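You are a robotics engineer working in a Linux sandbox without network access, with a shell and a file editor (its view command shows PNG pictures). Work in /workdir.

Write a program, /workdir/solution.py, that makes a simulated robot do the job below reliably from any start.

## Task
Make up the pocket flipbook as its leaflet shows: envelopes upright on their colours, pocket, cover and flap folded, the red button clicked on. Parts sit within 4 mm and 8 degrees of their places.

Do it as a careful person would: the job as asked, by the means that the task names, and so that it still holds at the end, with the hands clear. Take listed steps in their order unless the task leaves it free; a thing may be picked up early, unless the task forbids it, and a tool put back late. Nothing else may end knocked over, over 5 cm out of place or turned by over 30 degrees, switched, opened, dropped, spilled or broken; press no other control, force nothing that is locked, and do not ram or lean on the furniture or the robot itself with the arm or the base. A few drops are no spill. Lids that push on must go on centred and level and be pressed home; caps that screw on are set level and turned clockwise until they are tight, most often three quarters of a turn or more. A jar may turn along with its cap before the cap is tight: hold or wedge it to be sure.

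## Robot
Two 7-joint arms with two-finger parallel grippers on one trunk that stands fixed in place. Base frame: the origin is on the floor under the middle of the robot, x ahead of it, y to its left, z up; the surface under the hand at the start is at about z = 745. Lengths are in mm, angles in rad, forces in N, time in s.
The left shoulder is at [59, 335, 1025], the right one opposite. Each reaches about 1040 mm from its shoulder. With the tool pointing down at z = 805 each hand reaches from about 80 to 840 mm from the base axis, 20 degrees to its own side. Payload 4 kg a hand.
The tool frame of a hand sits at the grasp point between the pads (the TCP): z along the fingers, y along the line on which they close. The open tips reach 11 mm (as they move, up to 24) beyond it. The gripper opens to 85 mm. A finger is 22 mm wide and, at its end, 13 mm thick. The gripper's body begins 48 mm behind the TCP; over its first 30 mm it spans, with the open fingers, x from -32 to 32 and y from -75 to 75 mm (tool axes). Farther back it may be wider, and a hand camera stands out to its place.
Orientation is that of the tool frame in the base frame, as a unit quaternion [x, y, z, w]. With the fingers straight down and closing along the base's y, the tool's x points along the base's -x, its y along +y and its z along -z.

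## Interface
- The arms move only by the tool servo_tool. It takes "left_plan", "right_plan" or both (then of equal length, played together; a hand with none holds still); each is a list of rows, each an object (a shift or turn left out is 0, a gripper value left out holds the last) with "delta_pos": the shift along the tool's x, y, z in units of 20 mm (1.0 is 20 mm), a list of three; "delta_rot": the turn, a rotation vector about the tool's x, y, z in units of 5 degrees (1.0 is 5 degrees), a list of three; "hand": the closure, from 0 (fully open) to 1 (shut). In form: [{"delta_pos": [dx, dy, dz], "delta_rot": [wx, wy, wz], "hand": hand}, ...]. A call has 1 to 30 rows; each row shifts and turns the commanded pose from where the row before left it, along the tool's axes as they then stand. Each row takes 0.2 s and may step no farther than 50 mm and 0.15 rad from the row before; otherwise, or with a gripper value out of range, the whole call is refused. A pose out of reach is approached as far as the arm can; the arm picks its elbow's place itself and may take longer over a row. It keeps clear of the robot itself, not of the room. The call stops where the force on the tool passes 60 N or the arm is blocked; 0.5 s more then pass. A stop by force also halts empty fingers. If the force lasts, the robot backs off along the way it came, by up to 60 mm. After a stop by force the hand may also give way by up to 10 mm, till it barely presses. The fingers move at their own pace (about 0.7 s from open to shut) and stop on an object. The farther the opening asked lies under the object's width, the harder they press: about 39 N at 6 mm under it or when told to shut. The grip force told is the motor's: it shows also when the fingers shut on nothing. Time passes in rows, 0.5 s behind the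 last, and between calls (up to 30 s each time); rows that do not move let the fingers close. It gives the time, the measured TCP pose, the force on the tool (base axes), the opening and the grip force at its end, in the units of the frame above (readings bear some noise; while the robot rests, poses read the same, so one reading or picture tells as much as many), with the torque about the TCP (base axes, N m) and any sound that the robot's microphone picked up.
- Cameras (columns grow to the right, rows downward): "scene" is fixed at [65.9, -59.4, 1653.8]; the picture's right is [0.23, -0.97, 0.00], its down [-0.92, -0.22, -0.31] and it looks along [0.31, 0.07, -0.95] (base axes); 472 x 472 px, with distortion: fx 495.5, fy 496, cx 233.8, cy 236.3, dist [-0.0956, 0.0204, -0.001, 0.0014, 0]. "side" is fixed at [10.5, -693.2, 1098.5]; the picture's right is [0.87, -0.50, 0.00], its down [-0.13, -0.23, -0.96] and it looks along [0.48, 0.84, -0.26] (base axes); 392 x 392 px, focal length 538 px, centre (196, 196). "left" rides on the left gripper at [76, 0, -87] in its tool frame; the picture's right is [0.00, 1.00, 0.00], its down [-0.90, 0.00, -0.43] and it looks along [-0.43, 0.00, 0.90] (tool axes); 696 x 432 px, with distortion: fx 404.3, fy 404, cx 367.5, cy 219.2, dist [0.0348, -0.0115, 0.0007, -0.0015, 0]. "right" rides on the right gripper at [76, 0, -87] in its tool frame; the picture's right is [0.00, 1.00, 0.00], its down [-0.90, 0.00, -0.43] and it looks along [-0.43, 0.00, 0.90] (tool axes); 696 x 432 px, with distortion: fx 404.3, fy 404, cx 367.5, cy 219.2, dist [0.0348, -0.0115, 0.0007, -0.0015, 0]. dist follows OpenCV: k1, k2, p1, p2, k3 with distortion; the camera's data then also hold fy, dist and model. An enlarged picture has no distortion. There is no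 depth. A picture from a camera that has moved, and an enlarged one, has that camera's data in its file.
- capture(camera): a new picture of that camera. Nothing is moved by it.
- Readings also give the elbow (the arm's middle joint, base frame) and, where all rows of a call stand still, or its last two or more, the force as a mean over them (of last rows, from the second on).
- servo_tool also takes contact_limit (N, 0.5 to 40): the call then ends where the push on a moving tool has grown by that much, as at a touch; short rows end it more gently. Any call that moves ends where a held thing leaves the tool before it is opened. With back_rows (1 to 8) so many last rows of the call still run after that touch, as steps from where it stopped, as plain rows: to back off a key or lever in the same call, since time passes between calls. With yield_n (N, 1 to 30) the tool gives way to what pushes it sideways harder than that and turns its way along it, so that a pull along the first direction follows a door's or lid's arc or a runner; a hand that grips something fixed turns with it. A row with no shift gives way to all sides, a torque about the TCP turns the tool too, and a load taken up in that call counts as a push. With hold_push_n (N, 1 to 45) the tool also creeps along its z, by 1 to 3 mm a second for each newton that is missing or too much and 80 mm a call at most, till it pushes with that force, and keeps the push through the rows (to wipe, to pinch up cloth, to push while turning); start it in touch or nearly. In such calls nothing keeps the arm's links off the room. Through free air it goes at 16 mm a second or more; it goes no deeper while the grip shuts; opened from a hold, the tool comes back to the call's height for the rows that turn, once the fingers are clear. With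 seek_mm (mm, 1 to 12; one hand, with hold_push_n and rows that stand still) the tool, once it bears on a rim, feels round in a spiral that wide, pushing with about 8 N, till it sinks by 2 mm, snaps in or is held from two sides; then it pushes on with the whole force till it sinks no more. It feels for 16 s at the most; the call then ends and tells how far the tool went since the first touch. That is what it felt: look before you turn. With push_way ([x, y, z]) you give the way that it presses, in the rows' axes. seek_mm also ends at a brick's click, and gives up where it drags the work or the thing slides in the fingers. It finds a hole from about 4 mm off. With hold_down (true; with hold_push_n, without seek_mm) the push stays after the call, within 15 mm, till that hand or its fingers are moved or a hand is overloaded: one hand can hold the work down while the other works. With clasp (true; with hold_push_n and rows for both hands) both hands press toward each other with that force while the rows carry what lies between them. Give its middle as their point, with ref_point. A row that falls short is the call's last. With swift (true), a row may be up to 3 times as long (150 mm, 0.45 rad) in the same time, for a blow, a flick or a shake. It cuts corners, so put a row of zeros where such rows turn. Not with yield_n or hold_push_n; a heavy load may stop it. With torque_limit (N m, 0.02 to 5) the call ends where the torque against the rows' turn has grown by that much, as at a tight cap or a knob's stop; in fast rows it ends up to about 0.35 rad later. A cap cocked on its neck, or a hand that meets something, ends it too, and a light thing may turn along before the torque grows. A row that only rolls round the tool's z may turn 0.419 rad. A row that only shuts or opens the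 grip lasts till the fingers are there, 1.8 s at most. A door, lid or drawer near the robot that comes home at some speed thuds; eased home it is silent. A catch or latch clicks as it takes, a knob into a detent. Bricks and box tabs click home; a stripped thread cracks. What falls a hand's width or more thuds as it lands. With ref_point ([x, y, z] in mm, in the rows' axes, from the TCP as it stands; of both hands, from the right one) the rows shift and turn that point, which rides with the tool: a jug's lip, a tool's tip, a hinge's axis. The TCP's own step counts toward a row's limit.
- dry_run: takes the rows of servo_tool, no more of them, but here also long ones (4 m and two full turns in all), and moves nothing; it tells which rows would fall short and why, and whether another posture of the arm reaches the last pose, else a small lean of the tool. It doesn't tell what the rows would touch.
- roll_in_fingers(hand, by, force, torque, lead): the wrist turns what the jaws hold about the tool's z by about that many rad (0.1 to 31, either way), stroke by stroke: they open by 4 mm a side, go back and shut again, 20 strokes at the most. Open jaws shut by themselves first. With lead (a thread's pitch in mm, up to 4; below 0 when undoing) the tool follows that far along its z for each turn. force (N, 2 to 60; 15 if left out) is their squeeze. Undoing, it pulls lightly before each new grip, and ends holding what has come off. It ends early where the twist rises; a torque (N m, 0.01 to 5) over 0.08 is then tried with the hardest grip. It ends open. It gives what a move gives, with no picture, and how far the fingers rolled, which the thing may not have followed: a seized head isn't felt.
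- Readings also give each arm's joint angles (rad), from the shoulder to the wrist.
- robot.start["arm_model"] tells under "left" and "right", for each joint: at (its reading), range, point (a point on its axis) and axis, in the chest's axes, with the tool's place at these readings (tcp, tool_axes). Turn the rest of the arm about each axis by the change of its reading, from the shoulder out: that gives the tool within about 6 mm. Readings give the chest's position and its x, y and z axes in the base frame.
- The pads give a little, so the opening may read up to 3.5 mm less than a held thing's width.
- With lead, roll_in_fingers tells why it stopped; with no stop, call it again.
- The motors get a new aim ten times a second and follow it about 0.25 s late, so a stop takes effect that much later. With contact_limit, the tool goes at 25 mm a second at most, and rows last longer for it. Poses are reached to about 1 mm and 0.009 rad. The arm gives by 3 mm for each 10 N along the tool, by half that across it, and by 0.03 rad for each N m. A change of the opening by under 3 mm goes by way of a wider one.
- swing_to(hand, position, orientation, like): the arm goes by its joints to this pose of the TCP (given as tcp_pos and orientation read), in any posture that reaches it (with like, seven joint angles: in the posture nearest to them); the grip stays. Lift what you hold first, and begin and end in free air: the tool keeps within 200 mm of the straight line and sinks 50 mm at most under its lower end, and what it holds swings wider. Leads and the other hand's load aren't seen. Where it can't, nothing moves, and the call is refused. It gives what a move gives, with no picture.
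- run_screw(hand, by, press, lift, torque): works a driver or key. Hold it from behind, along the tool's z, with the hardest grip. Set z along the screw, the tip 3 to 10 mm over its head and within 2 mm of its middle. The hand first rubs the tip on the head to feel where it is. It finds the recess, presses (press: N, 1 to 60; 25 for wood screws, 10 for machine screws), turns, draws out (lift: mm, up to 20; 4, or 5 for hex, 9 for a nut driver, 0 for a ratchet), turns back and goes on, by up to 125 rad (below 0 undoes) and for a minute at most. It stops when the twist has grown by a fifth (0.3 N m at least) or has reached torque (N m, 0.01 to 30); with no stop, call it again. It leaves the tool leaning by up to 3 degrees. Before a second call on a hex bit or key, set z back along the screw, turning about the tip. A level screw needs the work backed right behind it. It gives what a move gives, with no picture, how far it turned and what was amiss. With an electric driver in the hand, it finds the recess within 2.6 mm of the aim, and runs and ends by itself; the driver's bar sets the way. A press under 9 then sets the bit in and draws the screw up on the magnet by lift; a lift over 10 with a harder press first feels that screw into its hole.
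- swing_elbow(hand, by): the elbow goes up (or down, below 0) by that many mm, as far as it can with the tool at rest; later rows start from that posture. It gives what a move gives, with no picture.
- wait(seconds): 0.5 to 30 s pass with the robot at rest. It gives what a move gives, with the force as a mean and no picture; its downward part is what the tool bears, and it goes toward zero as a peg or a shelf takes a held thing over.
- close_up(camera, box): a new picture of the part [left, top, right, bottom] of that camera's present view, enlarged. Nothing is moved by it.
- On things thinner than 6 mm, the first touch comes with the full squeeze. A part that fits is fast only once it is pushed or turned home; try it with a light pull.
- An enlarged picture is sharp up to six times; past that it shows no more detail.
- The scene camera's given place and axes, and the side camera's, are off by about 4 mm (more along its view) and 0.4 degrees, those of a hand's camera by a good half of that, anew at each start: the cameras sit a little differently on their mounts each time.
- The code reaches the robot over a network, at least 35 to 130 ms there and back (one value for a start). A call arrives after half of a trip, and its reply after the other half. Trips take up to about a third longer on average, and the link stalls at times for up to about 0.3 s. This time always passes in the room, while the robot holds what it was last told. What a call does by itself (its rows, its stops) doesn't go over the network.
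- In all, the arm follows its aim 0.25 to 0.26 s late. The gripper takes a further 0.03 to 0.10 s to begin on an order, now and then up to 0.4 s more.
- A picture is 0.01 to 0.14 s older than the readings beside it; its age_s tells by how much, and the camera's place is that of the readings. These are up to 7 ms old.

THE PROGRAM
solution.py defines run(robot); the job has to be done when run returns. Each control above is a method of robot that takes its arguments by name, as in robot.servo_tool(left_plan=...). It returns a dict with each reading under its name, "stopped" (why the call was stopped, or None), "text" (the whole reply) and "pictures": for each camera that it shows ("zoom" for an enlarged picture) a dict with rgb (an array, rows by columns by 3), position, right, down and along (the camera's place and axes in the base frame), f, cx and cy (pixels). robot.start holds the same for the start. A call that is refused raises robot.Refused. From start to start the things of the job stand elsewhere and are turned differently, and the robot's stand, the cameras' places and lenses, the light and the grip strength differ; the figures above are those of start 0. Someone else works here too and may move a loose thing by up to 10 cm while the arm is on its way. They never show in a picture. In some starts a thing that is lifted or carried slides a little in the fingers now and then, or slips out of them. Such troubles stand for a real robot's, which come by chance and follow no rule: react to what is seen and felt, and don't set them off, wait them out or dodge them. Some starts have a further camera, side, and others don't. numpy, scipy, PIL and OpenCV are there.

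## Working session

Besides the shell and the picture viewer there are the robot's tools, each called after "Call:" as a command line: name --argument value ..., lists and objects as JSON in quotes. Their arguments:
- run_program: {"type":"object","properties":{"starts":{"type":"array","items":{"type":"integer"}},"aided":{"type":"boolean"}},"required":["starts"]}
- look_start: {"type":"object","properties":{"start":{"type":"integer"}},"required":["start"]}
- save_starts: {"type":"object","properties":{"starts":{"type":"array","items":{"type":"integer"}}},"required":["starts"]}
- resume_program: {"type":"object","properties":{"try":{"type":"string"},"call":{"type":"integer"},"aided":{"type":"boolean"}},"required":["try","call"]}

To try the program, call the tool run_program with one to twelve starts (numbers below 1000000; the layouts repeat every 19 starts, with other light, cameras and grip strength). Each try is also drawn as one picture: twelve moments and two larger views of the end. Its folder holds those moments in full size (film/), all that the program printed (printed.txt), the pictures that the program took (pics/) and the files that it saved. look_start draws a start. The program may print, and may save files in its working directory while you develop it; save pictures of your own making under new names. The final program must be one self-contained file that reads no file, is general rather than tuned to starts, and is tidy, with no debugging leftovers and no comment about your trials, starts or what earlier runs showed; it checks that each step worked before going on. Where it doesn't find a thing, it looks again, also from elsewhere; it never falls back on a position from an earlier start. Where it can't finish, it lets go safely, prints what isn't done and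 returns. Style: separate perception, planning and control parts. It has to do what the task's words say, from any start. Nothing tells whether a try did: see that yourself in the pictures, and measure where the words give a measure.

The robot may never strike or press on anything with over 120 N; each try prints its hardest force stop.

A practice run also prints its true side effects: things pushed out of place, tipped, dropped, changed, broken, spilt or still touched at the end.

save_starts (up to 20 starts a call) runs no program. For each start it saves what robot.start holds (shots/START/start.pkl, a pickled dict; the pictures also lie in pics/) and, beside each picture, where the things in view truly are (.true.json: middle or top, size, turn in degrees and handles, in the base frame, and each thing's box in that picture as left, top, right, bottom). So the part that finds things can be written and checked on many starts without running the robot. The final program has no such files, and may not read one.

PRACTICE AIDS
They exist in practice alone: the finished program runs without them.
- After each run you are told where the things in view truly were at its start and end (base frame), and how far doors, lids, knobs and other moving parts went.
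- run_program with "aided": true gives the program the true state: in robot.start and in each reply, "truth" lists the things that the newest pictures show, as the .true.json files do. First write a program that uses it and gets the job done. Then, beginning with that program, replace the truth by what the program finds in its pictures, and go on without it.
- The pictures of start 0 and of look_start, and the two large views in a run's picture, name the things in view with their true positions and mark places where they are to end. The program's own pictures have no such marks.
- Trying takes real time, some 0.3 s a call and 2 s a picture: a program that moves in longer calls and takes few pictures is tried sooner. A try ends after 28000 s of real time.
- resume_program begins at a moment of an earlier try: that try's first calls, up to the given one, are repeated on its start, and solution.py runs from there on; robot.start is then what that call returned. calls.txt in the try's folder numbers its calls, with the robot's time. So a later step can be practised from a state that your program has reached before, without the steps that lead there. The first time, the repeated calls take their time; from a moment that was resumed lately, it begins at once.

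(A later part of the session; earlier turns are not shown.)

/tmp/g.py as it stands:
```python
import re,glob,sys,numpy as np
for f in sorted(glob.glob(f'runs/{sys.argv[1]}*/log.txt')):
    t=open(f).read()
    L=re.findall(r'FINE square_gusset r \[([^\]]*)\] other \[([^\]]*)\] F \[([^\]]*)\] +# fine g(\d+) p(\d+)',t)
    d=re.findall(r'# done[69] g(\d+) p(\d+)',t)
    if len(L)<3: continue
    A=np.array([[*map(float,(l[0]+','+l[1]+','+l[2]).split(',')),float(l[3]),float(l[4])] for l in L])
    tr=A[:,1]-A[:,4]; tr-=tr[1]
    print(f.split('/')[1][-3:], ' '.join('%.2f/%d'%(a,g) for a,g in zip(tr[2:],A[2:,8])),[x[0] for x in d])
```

```bash
cd /workdir && sed -n 1,330p src/f_job.py
```

```text
class Job:
    """The leaflet's steps."""

    def __init__(self, robot):
        self.room = Room()
        self.body = Body(robot, self.room)
        self.finder = Finder(robot, self.body, self.room)
        self.eyes, self.planner = self.finder.eyes, self.body.planner
        self.left, self.right = self.body.arms.values()
        self.goal, self.flap_azimuth = None, None
        self.carrier, self.taken_at, self.span = None, None, None

    @property
    def book(self):
        return self.finder.book

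    def steps(self):
        return [("finding the parts", self.finder.survey), ("making room", self.make_room),
                *[("the " + LABELS[colour], partial(self.put_envelope, colour)) for colour in COLOURS],
                ("the pocket", self.fold_pocket), ("the cover", self.fold_cover), ("the flap", self.fold_flap),
                ("the button", self.put_button), ("the last check", self.inspect)]

    def let_go(self):
        """Put back what is carried, and take both hands away."""
        if self.carrier:
            with suppress(Failed):
                self.body.approach(self.carrier, self.taken_at, None)
            self.carrier.touch(-100 * UP, 2, 4)
            self.release()
        for arm in (self.left, self.right):
            self.body.rise(arm, 70)
        for arm in (self.left, self.right):
            self.body.park(arm)

    # ---------------------------------------------------------------- taking things

    def reach_for(self, name, plan, hands=HANDS):
        """Bring a hand over a thing and see it from there. plan(thing) gives (hand, grip, span, later poses)."""
        for slack in (0, 0, 2, 4, 6, 8):
            guess = self.finder.things[name]
            hand, grip, span, later = plan(guess)
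            arm = self.body.make_way(hand, hands)
            self.body.travel(arm, [backed(grip, 75), grip, *later], span + GRIP_PLAY)
            if not self.finder.see(name, self.eyes.view(hand)):
                self.finder.find(name, hands)
                continue
            thing = self.finder.things[name]
            if thing.near(guess, 4 + slack if name in self.finder.lifted else 12, 15, 4 + slack):
                return arm, thing.pose(guess.local_pose(grip)), span
        raise Failed(f"the hand did not get over the {LABELS[name]}")

    def take(self, name, arm, grip, span):
        """Come down to a grip, close the fingers and lift; True if they then hold the thing."""
        arm.go(backed(grip, 22), step=25)
        if not self.finder.still_there(name, self.eyes.view(arm.name)):
            return False
        if name == "button":
            self.close_on_button(arm, grip)
        else:
            grip = self.close_on_envelope(arm, grip, span, 3 * (name in self.finder.lifted))
        self.finder.lifted.add(name)
        if arm.holds(span) and not arm.shift(22 * UP, step=8) and arm.holds(span):
            self.carrier, self.taken_at, self.span = arm, grip, span
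            return True
        arm.grip(span + GRIP_PLAY)
        self.planner.balked.append(grip)
        return False

    def close_on_button(self, arm, grip):
        if not arm.go(grip, step=5, contact_limit=3):
            arm.settle(grip)
            arm.grip(0)

    def close_on_envelope(self, arm, grip, span, doubt):
        """Close at a grip, or deeper by `doubt` if there is room; gives the grip that it came to.

        Where the ground is in the way, the fingers skim it and squeeze gently, lest they climb the envelope.
        One of them then holds the book down while the other peels the envelope off.
        """
        growth = tip_reach(span) - tip_reach(arm.width)
        if not arm.go(backed(grip, -doubt - growth), step=5, contact_limit=2.5):
            grip = backed(grip, -doubt / 2)
            arm.settle(grip)
            arm.grip(span - 4)
        elif (grip[0] - arm.pos) @ grip[1][:, 2] + growth < 7:
            arm.level()
            arm.go(backed((arm.aim, arm.aim_rot), growth - 0.3))
            arm.grip(span - 3)
            if arm.holds(span):
                arm.rock(np.sign((self.book.at([-45, 0, 0]) - arm.pos) @ arm.rot[:, 1]), 9, turn_step=0.03)
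        return grip

    def still_carried(self, name):
        """Whether the thing is still between the fingers; if not, it is expected under the hand."""
        arm = self.carrier
        if not arm.holds(self.span):
            turned = Rotation.from_matrix(arm.rot @ self.taken_at[1].T).as_euler("zyx", degrees=True)[0]
            self.finder.things[name] = Frame(*arm.pos[:2], self.finder.things[name].yaw + turned, 30)
            self.carrier = None
        return bool(self.carrier)

    def release(self, play=GRIP_PLAY):
        self.carrier.grip(self.span + play)
        self.body.rise(self.carrier)
        self.carrier = None

    # ---------------------------------------------------------------- making room

    def make_room(self, insist=False):
        """Put the book and the button where both hands can get at them. A hemmed-in button waits, unless it can't."""
        if not self.goal or self.goal.offset(self.book)[0] > 20:
            self.goal, self.flap_azimuth = self.planner.book_place(self.book)
        for _ in range(8):
            book, button = self.book, self.finder.things["button"]
            place = self.planner.button_place(button, book, self.goal, self.flap_azimuth)
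            if place and (insist or button.height or self.staging_grip(button, place)[0] < 10):
                self.move_button(place)
            elif not place and self.planner.worth_sliding(book, self.goal, self.flap_azimuth):
                self.slide_book(self.goal)
                self.finder.find_book()
                if book.near(self.book, 3, 1.5):
                    self.goal = self.book
            else:
                return

    def staging_grip(self, button, place):
        if self.finder.shut:
            return self.planner.button_grip(["right"], [button, place], 0, closed_book_blocks(self.book),
                                            self.body.beside(self.right))
        waiting = [thing for thing in self.finder.things.values() if thing.height == REST_TOP]
        return self.planner.button_grip(HANDS, [button, place], 0,
                                        open_book_blocks(self.book) + envelope_blocks(waiting))

    def move_button(self, place, hands=HANDS):
        def plan(button):
            _, hand, azimuth = self.staging_grip(button, place)
            grip, goal = (over_button(frame.origin, azimuth, 0) for frame in (button, place))
            return hand, grip, BUTTON_WIDTH, [goal]

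        arm, grip, span = self.reach_for("button", plan, hands)
        if self.take("button", arm, grip, span):
            goal = place.origin + grip[0] - self.finder.things["button"].origin, grip[1]
            arm.follow([raised(grip, 28), raised(goal, 28), raised(goal, 6)], step=20)
            if self.still_carried("button"):
                arm.touch(-14 * UP, 2)
                self.release()
                self.finder.things["button"] = place
        self.finder.find("button", hands)

    def slide_book(self, goal):
        """Drag the book along the table with two fingertips on its back."""
        book = self.book
        hand, grip = self.planner.slide_grip(book, goal)
        arm = self.body.make_way(hand)
        self.body.approach(arm, book.pose(grip), FULL_OPEN, [goal.pose(grip)], above=22)
        self.finder.see_book(self.eyes.view(hand))
        if book.offset(self.book)[0] < 5 and arm.touch(-28 * UP, 2):
            drag, turned = goal.at(grip[0]) - book.at(grip[0]), wrap(goal.yaw - book.yaw)
            lag, turn_lag = 1.5 * drag / max(1, np.linalg.norm(drag)), np.clip(1.5 * turned, -3.5, 3.5)
            arm.level()
            arm.press(6, along=[drag + lag], turned=turned + turn_lag)
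            self.finder.book = goal
        self.body.rise(arm)

    # ---------------------------------------------------------------- the envelopes

    def put_envelope(self, colour):
        def plan(envelope):
            target, ground = self.finder.slot(colour), self.finder.ground(colour)
            hand, grip, span = self.planner.envelope_grip(envelope, target, ground, self.may_cling(envelope))
            return hand, envelope.pose(grip), span, [target.pose(grip)]

        missed = False
        for _ in range(12):
            arm, *grip = self.reach_for(colour, plan)
            laid = self.finder.things[colour].near(self.finder.slot(colour), 2.5, 4, 3)
            if not laid and missed and self.drag_envelope(arm, colour):
                missed = False
            elif not laid:
                missed = not self.take(colour, arm, *grip)
                laid = not missed and self.lay_envelope(arm, colour)
            if laid and self.press_envelope(arm, colour):
                return
        raise Failed(f"the {LABELS[colour]} did not come to lie on its colour")

    def may_cling(self, envelope):
        return any(envelope.offset(self.finder.slot(colour))[0] < 25 for colour in COLOURS)

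    def drag_envelope(self, arm, colour):
        """Draw a fallen envelope out into the open with the shut fingers; False if there is no way for it."""
        envelope = self.finder.things[colour]
        shift = self.planner.drag(envelope, self.finder.ground(colour))
        if shift is None or colour not in self.finder.lifted or self.may_cling(envelope):
            return False
        arm.grip(0)
        arm.go(tips_at(envelope.origin + 14 * UP, arm.aim_rot), step=15)
        if arm.touch(-20 * UP, 1.5):
            arm.press(3, along=[shift])
            self.finder.things[colour] = Frame(*(envelope.origin + shift)[:2], envelope.yaw)
        self.body.rise(arm)
        return True

    def lay_envelope(self, arm, colour):
        """Carry an envelope to its colour and let it down; True if that was done."""
        def in_hand(points):
            return arm.pos + (points - grip[0]) @ grip[1] @ arm.rot.T

        grip = self.finder.things[colour].local_pose(self.taken_at)
        lookout = self.book.moved(*(31 * grip[1][:2, 0] - [45, 0]), 0, 35).pose(grip)
        for pose in (lookout, raised(lookout, 50)):
            arm.go(pose, step=25)
            if not self.still_carried(colour):
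                return False
            view = self.eyes.view(arm.name)
            view.hide(in_hand(box_points((-31, 31), (-25, 25), (0, 3), 4)), 4)
            if self.finder.see_book(view):
                break
        position, axes = self.finder.slot(colour).pose(grip)
        arm.follow([(position + 32 * UP, axes), (position + 13 * UP, axes)], step=20)
        snowflake = find_snowflake(self.eyes.view(arm.name), colour, in_hand(SNOWFLAKE), 14)
        if not self.still_carried(colour):
            return False
        slid = np.zeros(3) if snowflake is None else snowflake - in_hand(SNOWFLAKE)
        arm.settle((position - slid + 8 * UP, axes), step=10)
        arm.touch(-15 * UP, 2)
        self.release(7)
        self.finder.things[colour] = self.finder.slot(colour)
        return True

    def envelope_offset(self, colour, view):
        """How far the snowflake lies from where it belongs."""
        wanted = self.finder.slot(colour).at(SNOWFLAKE)
        snowflake = find_snowflake(view, colour, wanted, 12)
        return np.inf if snowflake is None else np.linalg.norm(snowflake - wanted)

    def press_envelope(self, arm, colour):
        view = self.eyes.view(arm.name)
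        self.finder.see_book(view)
        if self.envelope_offset(colour, view) > 2.7:
            return False
        arm.grip(0)
        arm.go(tips_at(self.finder.slot(colour).at([0, 0, 10]), arm.aim_rot), step=15)
        arm.touch(-16 * UP, 3)
        arm.press(9)
        self.body.rise(arm)
        return True

    # ---------------------------------------------------------------- the folds

    def way(self, poses):
        return [self.book.pose(pose) for pose in poses]

    def fold_pocket(self):
        """The left hand holds the book; the right one folds the pocket and keeps it down."""
        for _ in range(3):
            self.finder.find("button")
            self.finder.find_book()
            self.make_room(insist=True)
            self.body.approach(self.body.make_way("left"), self.book.pose(BOOK_HOLD), 0, above=12)
            if self.envelope_offset("cream", self.eyes.view("left")) < 6:
                self.left.hold(22, 20)
                self.sweep_pocket()
                self.left.shift(10 * UP, step=2)
                for view in self.finder.views_of_book(["left"]):
                    if self.finder.see_book(view) and shows_pocket_folded(view, self.book):
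                        return
            self.let_go()
        raise Failed("the pocket did not fold over")

    def sweep_pocket(self):
        """Stand the pocket and its gusset up, and push it over. One that lies too flat is creased first."""
        right = self.right
        if not self.lift_pocket():
            self.crease(right, POCKET, POCKET_CREASE, 24, (8, 65), [POCKET_HOLD, FLAP_HOLD])
            self.lift_pocket()
        right.follow(self.way(POCKET_STAND), step=5)
        self.square_gusset()
        right.follow(self.way(POCKET_SWEEP), step=5)
        right.hold(22)

    def lift_pocket(self):
        """Lift the pocket's edge with the side of a fingertip; True if the edge was felt and led it along its arc."""
        book, right = self.book, self.right
        self.body.approach(right, book.pose(POCKET_START), 0, self.way([POCKET_HOLD, FLAP_HOLD]))
        right.settle(book.pose(POCKET_START), step=4)
        if not right.touch(16 * book.v, 2, 1):
            return False
        edge = right.pos
        right.press(2.5, book.v, POCKET.arc(20, 50, 3) @ book.rot.T, lead=2)
        return 8.7 < (right.pos - edge) @ book.v < 16

    def square_gusset(self):
        """Bear on the foot of the upright pocket, and draw it up and in till the gusset under it stands upright.

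        The last stretch is made by tilting the hand, which moves its tip in finer steps than shifting it does.
        """
        def reached():
            return (right.pos + tip_reach(0) * right.rot[:, 2] - self.left.pos) @ inward

        right, inward = self.right, self.book.v
        right.touch(-6 * UP, 1.5, 1)
        right.press(7, inward, lead=7)
        upright = reached() + GUSSET_TRAVEL
        for lift in (2, 1.2, 0.7, 0.5, 0.5):
            if upright - reached() > 3:
                right.press(7, inward, [lift * UP], step=1, lead=0)
        for _ in range(14):
            if (missing := upright - reached()) > 1.3:
                right.shift(0.4 * inward + 0.15 * missing * UP)
        for _ in range(6):
            if (missing := upright - reached()) > 0.3:
                tilt = turn(self.book.u, np.degrees(min(missing, 1.3) / tip_reach(0)))
                right.go((right.aim - 0.45 * inward, tilt @ right.aim_rot))

    def crease(self, arm, fold, pose, opening, angles, later):
        """Slide a fingertip along the table to a panel's edge and lift the edge, so that the panel stays raised."""
        book = self.book
        self.body.approach(arm, book.pose(pose), opening, self.way(later))
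        arm.touch(-14 * UP, 1.5)
        inward = -book.rot @ fold.out
        arm.press(1.5, along=[(10 + 0.14 * fold.point(0, angles[0], fold.length, 0)[2]) * inward], step=2, lead=0)
        arm.press(2.5, inward, fold.arc(*angles, 8) @ book.rot.T, step=fold.length / 14, lead=1)

    def land(self, arm, fold, way, force, height, rubs, centring):
        """Lay a raised panel on the pin with the shut fingers; True once their tips have sunk to a height.

        A panel that stays on top of the pin is rubbed inward by each of `rubs` in turn, and at last let up again.
        """
```

```bash
cd /workdir && sed -n 330,540p src/f_job.py; python /tmp/g.py 114 | sed 's#/0##g'; cat wrap.py
```

```text
        """
        inward = -self.book.rot @ fold.out
        arm.follow(way, step=2.5, contact_limit=3)
        arm.aim_rot = way[-1][1]
        arm.press(force, lead=6)
        start = arm.pos
        for rub in rubs:
            if arm.tip[2] > TABLE + height:
                arm.press(force, along=[1.2 * (rub - (arm.pos - start) @ inward) * inward], step=0.4, lead=1)
        if arm.tip[2] < TABLE + height:
            for distance in centring:
                arm.rub(force, inward, distance)
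            return True
        arm.follow(way[-3::-1], step=3)
        return False

    def fold_cover(self):
        """The left hand stands the cover and its spine up, lays the cover on the pin and keeps it down."""
        left, right = self.left, self.right
        self.pinch_cover()
        self.bend_spine()
        right.shift(12 * UP, step=3)
        right.go(self.book.pose(raised(POCKET_TIP_HOLD, 8)), step=4)
        right.hold(14)
        left.grip(40)
        left.go(backed((left.aim, left.aim_rot), 46), step=10)
        left.follow(self.way(COVER_ROUND), step=12, width=0)
        left.trim()
        left.follow(self.way(COVER_SWEEP), step=5, contact_limit=2.5)
        right.shift(7.5 * UP, step=2)
        right.follow(self.way(POCKET_LEAVE), step=4)
        right.hold(14, 24)
        way = self.way(COVER_LAND)
        if not any(self.land(left, COVER, way, 7, SHUT_COVER + 1, COVER_RUBS, COVER_CENTRING) for _ in range(3)):
            raise Failed("the cover's hole did not go on the stud")
        left.press(COVER_PRESS, stay=True)

    def bend_spine(self):
        """Carry the pinched cover round till its root, as the hand measures it, has stood the spine upright."""
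        left, book = self.left, self.book
        lift = left.pos[2] - book.pose(COVER_RAISE[-1])[0][2]
        *rising, relaxed = (raised(pose, lift) for pose in self.way(SPINE_BEND))
        left.follow(rising, step=3)
        for _ in range(6):
            missing = (book.at(SPINE_PEAK) - left.pos - left.rot @ PINCHED_ROOT) @ book.u
            if missing > 0.5:
                left.shift(min(2, 0.7 * missing) * book.u, step=1)
        left.go(relaxed, step=3)

    def pinch_cover(self):
        """Get a finger under the cover, raise it, and take it between the fingers."""
        left = self.left
        for _ in range(3):
            if self.finder.cover_angle < 15:
                self.crease(left, COVER, COVER_CREASE, 64, (self.finder.cover_angle, 74), [COVER_FORK, COVER_HOLD])
                left.shift(10 * self.book.rot @ COVER.along(70), step=4)
            else:
                self.body.approach(left, self.book.pose(COVER_RETURN[0]), 50, self.way([COVER_FORK, COVER_HOLD]))
            left.follow(self.way(COVER_RETURN), step=15, width=50)
            left.trim()
            left.follow(self.way(COVER_RAISE), step=5, contact_limit=5)
            left.trim()
            left.grip(0)
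            if left.width > 3:
                return
            self.body.rise(left, 100)
            any(map(self.finder.see_book, self.finder.views_of_book(["left"])))
        raise Failed("the cover did not come between the fingers")

    def fold_flap(self):
        """The right hand stands the flap and its wing up, lays the flap on the pin and keeps it down."""
        right, sweep = self.right, flap_sweep(self.flap_azimuth)
        for _ in range(4):
            flap_is_down = right.tip[2] < TABLE + 11
            right.shift(10 * UP, step=3)
            self.follow_pin()
            if flap_is_down:
                self.crease(right, FLAP, FLAP_CREASE, 44, (8, 72), [FLAP_UPRIGHT])
            else:
                self.body.approach(right, self.book.pose(FLAP_CREASE), 44, self.way([FLAP_UPRIGHT]), above=4)
            self.square_wing()
            self.follow_pin()
            self.body.approach(right, self.book.pose(sweep[0]), 0, self.way(sweep[1:]))
            right.settle(self.book.pose(sweep[0]), step=10)
            way = self.way(flap_landing(self.flap_azimuth))
            if self.land(right, FLAP, way, 6, SHUT_FLAP + 2.5, FLAP_RUBS, FLAP_CENTRING) \
                    and shows_book_shut(self.eyes.view("left"), self.book):
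                right.press(8, stay=True)
                self.left.shift(12 * UP, step=3)
                self.finder.shut = True
                return
        raise Failed("the flap's hole did not go on the stud")

    def square_wing(self):
        """Bear on the foot of the raised flap, and carry it round till the wing stands upright."""
        right, book = self.right, self.book
        right.go(book.pose(FLAP_FOOT), step=4)
        right.touch(-6 * UP, 1.5, 1)
        right.press(3, -book.u, FLAP.arc(12, 90, 10, FLAP.strip) @ book.rot.T, step=2, lead=7)
        right.shift(10 * book.u, step=4)
        self.body.rise(right)

    def follow_pin(self):
        """Look at the pin, and take the book to have shifted with it."""
        near = self.book.at(PIN)
        for pose in (None, *self.way(PIN_LOOKS)):
            if pose:
                self.body.travel(self.right, [pose], 50)
            pin = find_pin(self.eyes.view("right" if pose else "left", near), near, 10)
            if pin is not None:
                self.finder.book = Frame(*(self.book.origin + pin - near)[:2], self.book.yaw)
                return
        raise Failed("the stud does not show")

    # ---------------------------------------------------------------- the button

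    def put_button(self):
        def plan(button):
            press = self.book.pose(button_press(self.flap_azimuth))
            cost, hand, azimuth = self.planner.button_grip(
                ["left"], [button], BUTTON_LEAN, closed_book_blocks(self.book), self.body.beside(self.left), press)
            if cost > 28:
                raise Failed("the left hand has no room at the button")
            return hand, over_button(button.origin, azimuth, BUTTON_LEAN), BUTTON_WIDTH, [press]

        for _ in range(6):
            try:
                left, grip, span = self.reach_for("button", plan, ["left"])
            except Failed:
                self.fetch_button()
                continue
            foot = grip[1].T @ (self.finder.things["button"].origin - grip[0])
            if self.take("button", left, grip, span) and self.click_button(foot * [1, 0, 1]):
                self.release()
                return
        raise Failed("the button did not click on")

    def fetch_button(self):
        """The left hand keeps the cover down, while the right one leaves the flap to move a button that it hid."""
        def carrying(place):
            return self.staging_grip(button, place)[0] if self.book.local(place.origin)[1] < 0 else np.inf

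        self.body.approach(self.left, self.book.pose(COVER_HOLD), 0)
        self.left.hold(COVER_PRESS)
        self.right.follow(self.way(flap_landing(self.flap_azimuth)[-3::-1]), step=3)
        self.finder.find("button", ["right"])
        button = self.finder.things["button"]
        if place := self.planner.button_place(button, self.book, self.book, self.flap_azimuth, carrying):
            self.move_button(place, ["right"])
        self.fold_flap()

    def click_button(self, foot):
        """Carry the button, whose foot is at a point of the tool's axes, to the pin and press it on."""
        left, press = self.left, self.book.pose(button_press(self.flap_azimuth))
        self.body.travel(left, [raised(press, 45), press])
        for height in (25, 32, 20, 28):
            left.settle(raised(press, height), step=10)
            if not self.still_carried("button"):
                return False
            near, position = self.book.at(PIN), left.pos + left.rot @ foot
            view = self.eyes.view("left", near + 8 * UP, 35)
            view.free[:] = 1
            pin = find_pin(view, near, 10)
            button = measure_button(view, Frame(*position[:2], 0, position[2] - TABLE), held=True)
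            if pin is not None and button:
                foot = left.rot.T @ (button.origin - left.pos)
                if self.feel_for_pin((np.r_[pin[:2], TABLE + PIN[2] + 3] - press[1] @ foot, press[1]), foot):
                    return True
        raise Failed("the button did not find the stud")

    def feel_for_pin(self, start, foot):
        """Let the button down at one spot after another round a pose, and press where it sinks; True at the click."""
        left, misses = self.left, []
        left.clicked = False
        while len(misses) < 8 and left.holds(self.span):
            left.settle((start[0] + likeliest_offset(misses), start[1]), step=5)
            left.touch(-14 * UP, 2.5, 1)
            reached = left.pos + left.rot @ foot
            if left.clicked or reached[2] < TABLE + PIN[2] - 0.6:
                left.press(10, lead=8)
                if left.clicked:
                    return True
            misses.append((reached - start[0] - start[1] @ foot) * [1, 1, 0])
            left.go((np.r_[left.aim[:2], start[0][2]], start[1]), step=3)
        return False

    def inspect(self):
        """With the hands off, see that the book stays shut and the button on its pin."""
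        self.let_go()
        seat = self.book.moved(*PIN[:2], 0, BUTTON_SEAT)
        for view in self.finder.views_of_book(HANDS):
            button = measure_button(view, seat)
            if button and button.offset(seat)[0] < 10 and shows_book_shut(view, self.book):
                return self.let_go()
        raise Failed("the book does not show shut and buttoned")


def run(robot):
    job = Job(robot)
    steps = job.steps()
    for done, (_, step) in enumerate(steps):
        try:
            step()
        except (Failed, robot.Refused) as error:
            print(f"Stopped, as {error}. Not done: {', '.join(name for name, _ in steps[done:])}.")
            with suppress(Failed, robot.Refused):
                job.let_go()
            return
    print("The flipbook is made up.")
t20 -0.31 0.79 1.19 2.16 2.85 2.95 4.02/93 ['88']
t22 0.23 0.31 1.23 2.62 3.01 3.65/85 4.19/89 ['87']
t23 0.20 0.97 1.91 2.60 2.79 3.94 ['73']
t25 0.01 -0.41 0.29 0.72 1.73 2.95 3.58/87 4.29/94 ['93']
t27 -0.23 0.47 0.89 1.83 2.77 3.57 3.69/86 3.55/86 4.12/92 ['89']
t29 0.07 0.43 1.46 2.25 3.57 3.88/82 4.01/84 ['80']
t31 0.00 0.51 1.43 2.17 2.35 2.80 3.11 3.80/81 3.73/82 4.26/86 ['81']
t35 0.10 1.49 1.68 2.47 3.02 4.09/90 ['85']


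# ---- development wrapper
import pickle, time, base64, traceback
from PIL import Image
np.set_printoptions(precision=1, suppress=True, linewidth=170)
class Tap:
    def __init__(s, robot, n): s.r = robot; s.start = robot.start; s.Refused = robot.Refused; s.n = n; s.truth = []
    def __getattr__(s, name):
        f = getattr(s.r, name)
        def call(**kw):
            s.n += 1
            try: o = f(**kw)
            except s.Refused as e: s.n -= 1; print('  refused', name, str(e)[:60]); raise
            s.truth = o.get('truth', s.truth)
            if name in ('servo_tool', 'swing_to'):
                t = [e for e in o['text'].split('chest axes')[-1].split('\n')[1:] if 'changed by as much' not in e and e.strip()]
                if t or (o['stopped'] and 'changed by as much' not in o['stopped']): print('  >>', s.n, name, (o['stopped'] or '')[:150], [e[:150] for e in t])
            return o
        return call
J = None
import builtins
LOG = None
def print(*a, **k):
    global LOG
    LOG = LOG or open('log.txt', 'w'); builtins.print(*a, file=LOG, flush=True)
    if str(a[0]).startswith(('FAILED', 'ALL DONE')): builtins.print(*a)
def caller(k=2):
    import sys
    f = sys._getframe(k); names = []
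    while f and len(names) < 2:
        if f.f_code.co_name not in ('call', 'go', 'shift', 'follow', '<lambda>', 'w', '<genexpr>', 'f'): names.append(f.f_code.co_name)
        f = f.f_back
    return '<'.join(names)
_wrap = Eyes.wrap
def wrap_save(self, camera, picture):
    v = _wrap(self, camera, picture); name = f'v{self.robot.n:03d}_{camera}'
    Image.fromarray(picture['rgb']).save(name + '.png')
    d = {k: x for k, x in picture.items() if k != 'rgb'}
    d.update(truth=self.robot.truth, mount=v.mount, corr=self.corrections[camera].copy(), book=J.book and (*J.book.origin[:2], J.book.yaw),
             hands=[((a.pos, a.rot), a.width) for a in self.arms.values()] if camera in self.arms else [])
    pickle.dump(d, open(name + '.pkl', 'wb')); return v
Eyes.wrap = wrap_save
CAMS = {}
def info(tag, c=(-10, -5, 25), r=100):
    T = []
    for cam in ('side', 'scene'):
        if cam not in CAMS: continue
        v = CAMS[cam]; p = J.book.at(c); px = v.project(p); h = r * v.scale(p)
        b = np.clip([px - h, px + h], 0, v.size).astype(int)
        if np.any(b[1] - b[0] < 20): continue
        o = J.body.robot.close_up(camera=cam, box=b.ravel().tolist()); T += o.get('truth', [])
        Image.fromarray(o['pictures']['zoom']['rgb']).save(f'i{J.body.robot.n:03d}_{tag}_{cam}.png')
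    global INFO; INFO = T
    d = {t['name'].split()[-1]: t['now'] for t in T if 'now' in t}
    bk = [(J.book.local(t['centre']) - [0, 0, 10], round(t['yaw'] - J.book.yaw, 1), t['tilt']) for t in T if t['name'] == 'scored flipbook']
    env = []
    if bk and 'spine' in d and 'cover' in d:
        t = [t for t in T if t['name'] == 'scored flipbook'][0]; B = Frame(*t['centre'][:2], t['yaw']); A = d['spine'] + d['cover']; root = COVER.point(d['spine'], A, 0, 0, 0)
        for c in {tuple(t['centre']): t for t in T if 'hook' in t['name'] and (t['tilt'] > 2 or t['centre'][2] > 749)}.values():
            p = B.local(c['centre']) - root; env.append(f"(r{p @ COVER.along(A):.1f} v{p[1]:.1f} n{p @ COVER.along(A + 90):.1f} t{c['tilt'] - A:.0f})")
    print('   #', tag, ' '.join(f'{k[0]}{d[k]:.0f}' for k in ('gusset', 'pocket', 'spine', 'cover', 'wing', 'flap') if k in d), *(bk[0] if bk else ()), *sorted(env, key=lambda e: 'v-' in e), flush=True)
def log(cls, name, show):
    f = getattr(cls, name)
    def w(self, *a, **k):
        r = f(self, *a, **k); show(self, r, a, k); return r
    setattr(cls, name, w)
def at(a): return J.book.local(tips_at([0, 0, 0], a.rot, a.width)[0] * -1 + a.pos if a.width > 3 else a.tip)
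def arm_line(tag):
    def show(a, r, args, k):
        print(f' {a.robot.n} {caller(3)} {a.name[0]} {tag}', '' if r is None else r, at(a), 'F', np.round(a.force @ J.book.rot), f'w{a.width:.1f}/{a.squeeze:.0f}')
        if caller(3).split('<')[0] in WATCH or caller(3).split('<')[-1] in WATCH: info(tag)
    return show
log(Arm, 'level', lambda a, r, args, k: print('   level', np.round(a.torque @ a.rot, 2).tolist(), np.degrees(a.rot[2, :2]), at(a)))
for n in ('touch', 'press', 'grip'): log(Arm, n, lambda a, r, args, k, n=n: J.book and arm_line(n)(a, r, args, k))
log(Arm, 'follow', lambda a, r, args, k: len(args[0]) > 1 and arm_line('follow')(a, r, args, k))
def fm(F): return F and f'({F.origin[0]:.1f},{F.origin[1]:.1f},{F.yaw:.1f},h{F.height:.0f}' + (f',t{np.degrees(np.arccos(min(1, F.normal[2]))):.0f})' if F.normal[2] < 1 else ')')
def err(F, key):
    t = [t for t in J.body.robot.truth if key(t['name'])]
    if not t or not F: return ''
    t = min(t, key=lambda t: np.linalg.norm(t['centre'] - F.origin)); return f"err {F.local(t['centre'])[:2]} {wrap(t['yaw'] - F.yaw):.1f} z{t['centre'][2] - 746.5:.0f} t{t['tilt']}"
log(Finder, 'see', lambda s, r, a, k: print(f' {s.body.robot.n} see', a[0], r, fm(s.things[a[0]]), err(s.things[a[0]], lambda n: ('button' if a[0] == 'button' else 'hook') in n)))
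log(Finder, 'still_there', lambda s, r, a, k: r or print(f' {s.body.robot.n} NOT still there', a[0]))
log(Job, 'take', lambda s, r, a, k: r or print(f' {s.body.robot.n} TAKE FAILED', a[0], len(s.planner.balked), at(a[1]), a[1].force))
log(Job, 'envelope_offset', lambda s, r, a, k: print(f' offset {r:.1f}'))
for n in ('shows_pocket_folded', 'shows_book_shut'):
    globals()[n] = (lambda f, n: lambda *a: (r := f(*a), print('  ', n, r))[0])(globals()[n], n)
log(Finder, 'see_book', lambda s, r, a, k: print(f' {s.body.robot.n} book', r, fm(s.book), f'{s.cover_angle:.1f}', err(s.book, lambda n: n == 'scored flipbook')))
log(Finder, 'survey', lambda s, r, a, k: print(' corr', *s.eyes.corrections.values(), 'book', fm(s.book), 'leaflet', fm(s.room.leaflet)))
log(Planner, 'book_place', lambda s, r, a, k: print(' book_place', a[0].local(r[0].origin)[:2], round(wrap(r[0].yaw - a[0].yaw)), r[1], f'{s.book_cost(*r):.1f}'))
log(Planner, 'button_place', lambda s, r, a, k: print(' button_place', a[2].local(a[0].origin)[:2], r and a[2].local(r.origin)[:2]))
for n in ('find_pin', 'find_snowflake', 'measure_button'):
    def mk(f, n):
        def w(*a, **k):
            r = f(*a, **k)
            if n == 'find_pin' or k.get('held'): print('  ', n, r is not None and J.book.local(getattr(r, 'origin', r)), [(t['name'][-6:], J.book.local(t['centre'])) for t in J.body.robot.truth if t['name'] in ('scored flipbook', 'closure button')])
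            elif n == 'find_snowflake' and 3 < a[3] < 50: print('   snowflake', r is not None and (r - a[2]) @ J.book.rot)
            return r
        return w
    globals()[n] = mk(globals()[n], n)
def state():
    f = J.finder; fr = lambda F: F and (*map(float, F.origin[:2]), F.yaw, F.height); bl = lambda B: [(fr(b[0]), *b[1:]) for b in B]
    return dict(lifted=f.lifted, book=fr(f.book), angle=f.cover_angle, things={k: fr(v) for k, v in f.things.items()}, corr=f.eyes.corrections, leaflet=fr(J.room.leaflet),
                rests=bl(J.room.rests), kit=bl(J.room.kit), table=J.room.table, az=J.flap_azimuth, goal=fr(J.goal), aims={h: (a.aim, a.aim_rot) for h, a in J.body.arms.items()},
                start={k: v for k, v in J.body.robot.start.items() if k in ('arm_model', 'chest position')}, rd={k: v for k, v in J.left.readings.items() if k.startswith(('left_', 'right_'))},
                cams=PICS, n=J.body.robot.n)
def run(robot):
    global J, PICS
    S = pickle.loads(base64.b64decode(STATE)) if STATE else None
    if S:
        S = min(S, key=lambda s: sum(np.linalg.norm(np.subtract(s['rd'][k], robot.start[k])) for k in ('left_tcp_pos', 'right_tcp_pos') if k in robot.start))
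        for k, v in {**S['start'], **S['rd']}.items(): robot.start.setdefault(k, v)
    tap = Tap(robot, S['n'] if S else 0); J = Job(tap)
    PICS = S['cams'] if S else {c: {**p, 'rgb': p['rgb'].shape} for c, p in robot.start['pictures'].items() if c in ('side', 'scene')}
    for c, p in PICS.items(): CAMS[c] = View({**p, 'rgb': np.zeros(p['rgb'])}, np.eye(3), np.zeros(5))
    if S:
        fr = lambda t: t and Frame(*t); f = J.finder; bl = lambda B: [(fr(b[0]), *b[1:]) for b in B]
        f.book, f.cover_angle, f.things = fr(S['book']), S['angle'], {k: fr(v) for k, v in S['things'].items()}; f.eyes.corrections.update({k: v[:5] for k, v in S['corr'].items()})
        J.room.leaflet, J.room.rests, J.room.kit, J.room.table, J.flap_azimuth = fr(S['leaflet']), bl(S['rests']), bl(S['kit']), S['table'], S['az']
        J.goal = fr(S['goal']); f.lifted = S.get('lifted', set(COLOURS[:max(0, FIRST - 2)])); f.shut = FIRST > 8
        for h, a in J.body.arms.items(): a.aim, a.aim_rot = S['aims'][h]
    log(Arm, 'settle', lambda a, r, args, k: caller(3).startswith('feel_for_pin') and k.get('within') and (info('probe', (19, 0, 20), 40), print('   true button-pin', [J.book.local(t['centre'])[:2] - J.book.local(b['centre'])[:2] - [19, 0] for t in INFO if 'button' in t['name'] for b in INFO if b['name'] == 'scored flipbook'][:1])))
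    if 'experiment' in globals(): return experiment(J)
    for k, (name, step) in enumerate(J.steps()):
        if k < FIRST: continue
        if k > LAST: break
        pickle.dump(state(), open(f'state{k}.pkl', 'wb')); print(f'== {k} {name} @call {tap.n} t={J.left.readings["t"]:.0f}', flush=True)
        try: step()
        except (Failed, robot.Refused) as e:
            print('FAILED', name, e); J.book and info('failed')
            with suppress(Failed, robot.Refused): J.let_go()
            return
        if k >= 6: info(f'done{k}')
    print('ALL DONE', tap.n, J.left.readings['t'])
log(Planner, 'drag', lambda s, r, a, k: print(' DRAG', J.book.local(a[0].origin), r is not None and r @ J.book.rot))
```

```bash
cd /workdir && sed -n 1,125p src/d_plan.py; cat src/e_ctl.py
```

```text
def fork(point, axes, width, fold):
    """The pose of open fingers whose outer one, seen from the book, has its inner tip at a point."""
    return point - axes @ [0, np.sign(axes[:, 1] @ fold.out) * width / 2, tip_reach(width)], axes


def behind(fold, axes, strip_angle, angle, reach, side):
    """The pose in which the shut fingers touch a panel's outside."""
    tips = np.array([[x, y, z] for x in (-9, 9) for y, z in ((-5, 24), (5, 24), (-12.5, 17.5), (12.5, 17.5))])
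    depth = ((tips @ axes.T - lowest_tip(axes)) @ fold.along(angle + 90)).max()
    return pressing(fold.point(strip_angle, angle, reach, side, -0.5 - depth), axes)


def pinching(strip_angle, angle):
    """The pose in which the fingers pinch the raised cover."""
    return tips_at(COVER.point(strip_angle, angle, 50, COVER_SIDE, 1.6), tool(0, 90 - angle, 180))


def over_button(point, azimuth, lean):
    """The pose that holds the button with its foot at a point; the wrist and its camera lean toward the azimuth."""
    return tips_at(np.asarray(point, float) + 4.8 * UP, tool(azimuth + 90, lean, azimuth))


def over_envelope(roll=0, pitch=0, aside=0):
    """The pose that grips an envelope, in its frame, with the tips just under it; and the opening that it then has."""
    span, axes = ENVELOPE[roll // 90 % 2], tool(roll, pitch, 90)
    return tips_at(aside * axes[:, 0] - GRIP_DEPTH * UP, axes, span), span


def finger_room(pose, span, play, ground):
    """How far each finger could go under an envelope's underside, standing this wide of it, till it met the ground."""
    x, y, z = ((ground - pose[0]) @ pose[1]).T
    beyond = np.array([-y, y]) - (span + play) / 2
    room = z - tip_reach(span) + GRIP_DEPTH + 6.5 * (beyond > PAD + 1)
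    return np.where((np.abs(x) < 12.5) & (beyond > 1) & (beyond < 14), room, 4).min(1).clip(max=4)


def looking_at(point, azimuth, height=135.0):
    """An upright pose above a point, with the camera toward an azimuth."""
    return np.array([*point[:2], TABLE + height]), tool(azimuth + 90)


def parked(model):
    return looking_at([330, 430 * model.outward], 180, 275)


def calibration_poses(outward, turned):
    """Poses over the book, in its frame: the camera on the hand's own side, upright and leaning, and then in front."""
    side = 90 + 95 * outward + turned
    return [(np.array([-30, 0, 135]), tool(side + 90)), backed(tips_at([-30, 0, 0], tool(side + 90, 22, side)), 80),
            (np.array([-30, 0, 135]), tool(5 * outward + turned))]


def flap_axes(azimuth):
    """The right hand's axes as it lays the flap down and holds it, leaning far out of the button's way."""
    return tool(azimuth + 112, 40, azimuth)


# The hands' axes, places and ways at the book, in its frame. A panel's state is (strip's angle, panel's angle).
POCKET_SIDE, COVER_SIDE, SWEEP_SIDE, FLAP_SIDE, FLAP_HOLD_SIDE = 33.0, 30.0, 42.0, -22.0, -37.0
POCKET_AXES, SWEEP_AXES = tool(75, 32, 0), tool(-7, 32, 173)
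BOOK_HOLD = pressing([-4, 35, 4], tool(0, 25, 180))

POCKET_CREASE = fork(np.array([28, -106.5, 0]), tool(90, 8, 270), 24, POCKET)
POCKET_START = pressing([POCKET_SIDE, -119.5, 2.5], tool(75, 12, 0))
POCKET_STAND, POCKET_SWEEP = (
    [pressing(POCKET.point(strip, *place) - 13.5 * V, tool(75, lean, 0)) for *place, lean in way]
    for strip, way in ((10, ((90, 18, 33, 12), (120, 20, 33, 12), (140, 24, 33, 12), (90, 18, 33, 12), (90, 2, 33, 12))),
                       (90, ((105, 12, 32, 14), (120, 22, 30, 22), (135, 30, 28, 30), (150, 37, 28, 32),
                             (166, 44, 28, 32)))))
POCKET_HOLD = pressing([28, -31, 5], POCKET_AXES)
POCKET_TIP_HOLD = pressing([50, -40, 4], POCKET_AXES)
POCKET_LEAVE = [pressing(point, POCKET_AXES) for point in ([56, -42, 6], [66, -42, 16], [72, -35, 18], [72, 20, 18])]
FLAP_HOLD = pressing([72, 20, 1], POCKET_AXES)

COVER_CREASE = fork(np.array([-141, COVER_SIDE, 0]), tool(0, 8, 180), 64, COVER)
COVER_RETURN, COVER_RAISE = (
    [fork(COVER.point(0, angle, reach, COVER_SIDE), tool(0, 25, 180), 50, COVER) for angle, reach in way]
    for way in (((55, 102), (30, 100), (6, 92)), ((10, 72), (25, 66), (40, 62), (52, 58))))
COVER_FORK = COVER_RETURN[-1]
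COVER_RAISE.append(pinching(10, 86))
SPINE_BEND = [pinching(*state) for state in ((6, 104), (30, 100), (55, 100), (80, 100), (52, 98))]
PINCHED_ROOT = COVER_RAISE[-1][1].T @ (COVER.point(10, 86, 0, COVER_SIDE, 0) - COVER_RAISE[-1][0])
SPINE_PEAK = COVER.point(95, 0, 0, COVER_SIDE, 0)
COVER_ROUND, COVER_SWEEP, COVER_LAND = (
    [behind(COVER, SWEEP_AXES, *state, SWEEP_SIDE) for state in way] for way in (
        ((50, 80, 103), (50, 55, 100), (50, 52, 66), (50, 70, 54), (55, 90, 52)),
        ((62, 105, 52), (66, 115, 50), (72, 125, 48), (78, 135, 45), (84, 145, 41), (88, 152, 39), (92, 158, 37),
         (94, 162, 37)),
        ((94, 163, 27), (95, 175, 27), (95, 190, 27))))
COVER_HOLD = pressing([-14, SWEEP_SIDE, 10], SWEEP_AXES)
COVER_RUBS, FLAP_RUBS = (1.5, 3, 4.5, 6, 8), (-1, -2, -3, 1.5, 3)
COVER_CENTRING, FLAP_CENTRING = (3.5, -2.3), (-5.8,)
GUSSET_TRAVEL = 4.2
COVER_PRESS = 9.0  # Much more, or a corner of the finger instead of its level edge, unhooks the envelope underneath.

PIN_LOOKS = [tips_at([u, v, 80], tool(roll, 20, 0)) for u, v, roll in ((65, -12, 75), (60, -35, 50), (80, -12, 75))]
FLAP_CREASE, FLAP_FOOT, FLAP_UPRIGHT = (fork(np.array([u, FLAP_SIDE, z]), tool(0, 16, 0), 44, FLAP)
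                                        for u, z in ((95.5, 0), (58, 4), (43, 10)))
FLAP_AZIMUTHS = (-90, -105, -120)

GRIP_PLAY, GRIP_DEPTH, BUTTON_LEAN = 9.0, 2.5, 17.0
BUTTON_WIDTH = 2 * BUTTON_RADIUS
ENVELOPE_GRIPS = [*product((0, 180), (0, 7, -7, -14), [0]), *product((90, 270), [0], [0]),
                  *product(range(0, 360, 90), [0], (-11, 11))]
BUTTON_CATCH = 1.7


def likeliest_offset(misses):
    """Where to let the button down next, given the offsets at which it has come to stand on top of the pin."""
    def catches(offsets):
        return np.exp(-(np.linalg.norm(spots - offsets, axis=-1) / BUTTON_CATCH) ** 4)

    spots = np.array([[x, y, 0] for x, y in product(np.linspace(-6, 6, 25), repeat=2)])
    chance = np.exp(-np.linalg.norm(spots, axis=1) / 1.2) * np.prod([1 - 0.95 * catches(miss) for miss in misses], 0)
    return spots[(catches(spots[:, None]) @ chance).argmax()]


def flap_sweep(azimuth):
    return [pressing(point, flap_axes(azimuth)) for point in ([80, FLAP_HOLD_SIDE, 22], [21, FLAP_HOLD_SIDE, 13])]


def flap_landing(azimuth):
    return [behind(FLAP, flap_axes(azimuth), *state, FLAP_HOLD_SIDE) for state in (


# ======================================================================== control

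def closure(width):
    return float(np.clip(1 - width / FULL_OPEN, 0, 1))


class Arm:
    """One arm: keeps the pose that was commanded and turns waypoints into rows."""

    def __init__(self, robot, name, readings):
        self.robot, self.name, self.readings = robot, name, readings
        self.model = Kinematics(robot.start["arm_model"][name], np.array(readings["chest position"]))
        self.clicked = False
        self.sync()

    @property
    def pos(self):
        return np.array(self.readings[self.name + "_tcp_pos"], float)

    @property
    def rot(self):
        return Rotation.from_quat(self.readings[self.name + "_orientation"]).as_matrix()

    @property
    def force(self):
        return np.array(self.readings[self.name + "_ft_force"], float)

    @property
    def torque(self):
        return np.array(self.readings[self.name + "_moment"], float)

    @property
    def width(self):
        return float(self.readings[self.name + "_gripper_width"])

    @property
    def squeeze(self):
        return float(self.readings[self.name + "_finger_force"])

    @property
    def joints(self):
        return np.array(self.readings[self.name + "_joint angles"], float)

    @property
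    def tip(self):
        """Where the shut fingers are lowest."""
        return self.pos + lowest_tip(self.aim_rot)

    def holds(self, width):
        return -1.3 < self.width - width < 3 and self.squeeze > 2.5

    def sync(self):
        self.aim, self.aim_rot = self.pos, self.rot

    def trim(self):
        """With the hand unloaded, take out part of the drift that pressing leaves between command and pose."""
        self.aim = (self.aim + self.pos) / 2

    def rows(self, way, step, turn_step):
        pos, rot, rows = self.aim, self.aim_rot, []
        for goal, goal_rot in way:
            spin = Rotation.from_matrix(rot.T @ goal_rot).as_rotvec()
            count = max(1, int(np.ceil(max(np.linalg.norm(goal - pos) / step, np.linalg.norm(spin) / turn_step))))
            for _ in range(count):
                rows.append({"delta_pos": (rot.T @ (goal - pos) / count / 20).tolist(),
                             "delta_rot": (np.degrees(spin / count) / 5).tolist()})
                rot = rot @ Rotation.from_rotvec(spin / count).as_matrix()
            pos = goal
        return rows

    def play(self, rows, **limits):
        """Run rows; True if they were stopped before their end."""
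        for first in range(0, len(rows), 30):
            reply = self.robot.servo_tool(**{self.name + "_plan": rows[first:first + 30]}, **limits)
            self.readings.update(reply)
            self.clicked |= any(sound in reply["text"].partition("heard:")[2] for sound in ("snap", "click"))
            if reply["stopped"] or self.name + " hand out of reach" in reply["text"]:
                self.sync()
                return True
        return False

    def follow(self, way, step=40.0, turn_step=0.12, width=None, rest=0, **limits):
        rows = self.rows(way, step, turn_step) + [{} for _ in range(rest)]
        if width is not None:
            rows[0]["hand"] = closure(width)
        self.aim, self.aim_rot = way[-1]
        return self.play(rows, **limits)

    def go(self, pose, **options):
        return self.follow([pose], **options)

    def shift(self, by, **options):
        return self.go((self.aim + by, self.aim_rot), **options)

    def settle(self, pose, within=0.6, **options):
        """Go to a pose in free air, and take out the error with which it was reached."""
        self.go(pose, **options)
        for _ in range(3):
            error = pose[0] - self.pos
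            if np.linalg.norm(error) < within:
                break
            self.shift(0.7 * error)

    def touch(self, by, limit, step=2.0):
        """Move in a line until something is felt; True if it was."""
        start, rot, line = self.aim, self.aim_rot, unit(by)
        felt = self.shift(by, step=step, contact_limit=limit)
        if felt:
            self.aim, self.aim_rot = start + line * ((self.pos - start) @ line), rot
        return felt

    def press(self, force, way=-UP, along=(), turned=0.0, step=3.0, lead=3, stay=False):
        """Push with a force while moving through the shifts `along`; with `stay` the push lasts after the call."""
        start, rot = self.aim, self.aim_rot
        end, end_rot = start + (along[-1] if len(along) else 0), turn(UP, turned) @ rot
        rows = [{} for _ in range(lead)] + self.rows([(start + by, end_rot) for by in along], step, 0.035)
        self.play(rows, hold_push_n=force, push_way=(rot.T @ way).tolist(), **({"hold_down": True} if stay else {}))
        give = 0.15 + 0.15 * (rot[:, 2] @ way) ** 2
        self.aim, self.aim_rot = end + way * ((self.pos - end) @ way - give * (self.force @ way)), end_rot

    def rub(self, force, way, distance):
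        """Bear down and move along the work by a measured distance."""
        start = self.pos
        for _ in range(3):
            missing = distance - (self.pos - start) @ way
            if missing * np.sign(distance) > 0.2:
                self.press(force, along=[missing * way], step=0.8, lead=1)

    def hold(self, force, depth=16.0):
        """Feel for the work below, and keep bearing down on it."""
        self.touch(-depth * UP, 3)
        self.press(force, stay=True)

    def rock(self, side, degrees, **options):
        """Turn the hand about the tip of the finger on one side, so that the other finger rises."""
        pivot = self.aim + self.aim_rot @ [0, side * (self.width / 2 + PAD), tip_reach(self.width)]
        spin = turn(self.aim_rot[:, 0], side * degrees)
        self.go((pivot + spin @ (self.aim - pivot), spin @ self.aim_rot), **options)

    def level(self):
        """Bear on the ground with open fingers, and rock the hand about the one that carries till both do."""
        self.press(4, self.aim_rot[:, 2], lead=5)
        torque = self.torque @ self.rot[:, 0]
        if abs(torque) > 0.1:
            side = -np.sign(torque)
            slant = max(0.0, -side * np.degrees(self.rot[2, 1]))
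            self.rock(side, -3 - slant, turn_step=0.004, torque_limit=0.7 * abs(torque))
            self.press(4, self.aim_rot[:, 2], lead=4)

    def grip(self, width):
        self.play([{"hand": closure(width)}, {}])

    def swing(self, pose, joints):
        """Go to a pose by the joints; True if it was reached."""
        self.readings.update(self.robot.swing_to(
            hand=self.name, position=pose[0].tolist(), orientation=Rotation.from_matrix(pose[1]).as_quat().tolist(),
            like=joints.tolist()))
        reached = np.linalg.norm(self.pos - pose[0]) < 10
        self.aim, self.aim_rot = pose if reached else (self.pos, self.rot)
        return reached


class Body:
    """Both arms, moved through the air clear of each other and of the room."""

    def __init__(self, robot, room):
        readings = dict(robot.start)
        self.robot = robot
        self.arms = {hand: Arm(robot, hand, readings) for hand in HANDS}
        self.planner = Planner({hand: arm.model for hand, arm in self.arms.items()}, room)

    def beside(self, arm):
        """The space that the other arm takes up."""
        other = self.arms["right" if arm.name == "left" else "left"]
        return cKDTree(other.model.body(other.joints, other.width))

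    def rise(self, arm, height=50.0):
        """Draw the fingers back along their line till they are this high."""
        missing = TABLE + height - skin((arm.pos, arm.rot), arm.width)[:, 2].min()
        if missing > 3:
            arm.go(backed((arm.pos, arm.aim_rot), missing / max(0.5, -arm.aim_rot[2, 2])), step=15)

    def travel(self, arm, poses, width=None):
        """Go to the first of the poses, in a posture that suits them all."""
        self.rise(arm)
        if width is not None and abs(width - arm.width) > 1.5:
            arm.grip(width)
        for _ in range(3):
            joints = arm.joints
            for way in self.planner.routes(arm.name, joints, arm.width, poses, self.beside(arm)):
                try:
                    if all(arm.swing(pose, posture) for pose, posture in way):
                        return
                except self.robot.Refused:
                    pass
                if np.abs(arm.joints - joints).max() > 0.02:
                    break
            else:
                break
        raise Failed(f"the {arm.name} arm found no free way")

    def approach(self, arm, pose, width, then=(), above=8.0):
        """Travel to a pose, and come down along the fingers to just above it."""
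        self.travel(arm, [backed(raised(pose, above), 70), pose, *then], width)
        arm.go(raised(pose, above), step=20)

    def park(self, arm):
        pose = parked(arm.model)
        if np.linalg.norm(arm.pos - pose[0]) > 20:
            self.travel(arm, [pose])

    def make_way(self, hand, free=HANDS):
        """The arm of this hand, with the other one parked if it is free."""
        for other in set(free) - {hand}:
            self.park(self.arms[other])
        return self.arms[hand]
```

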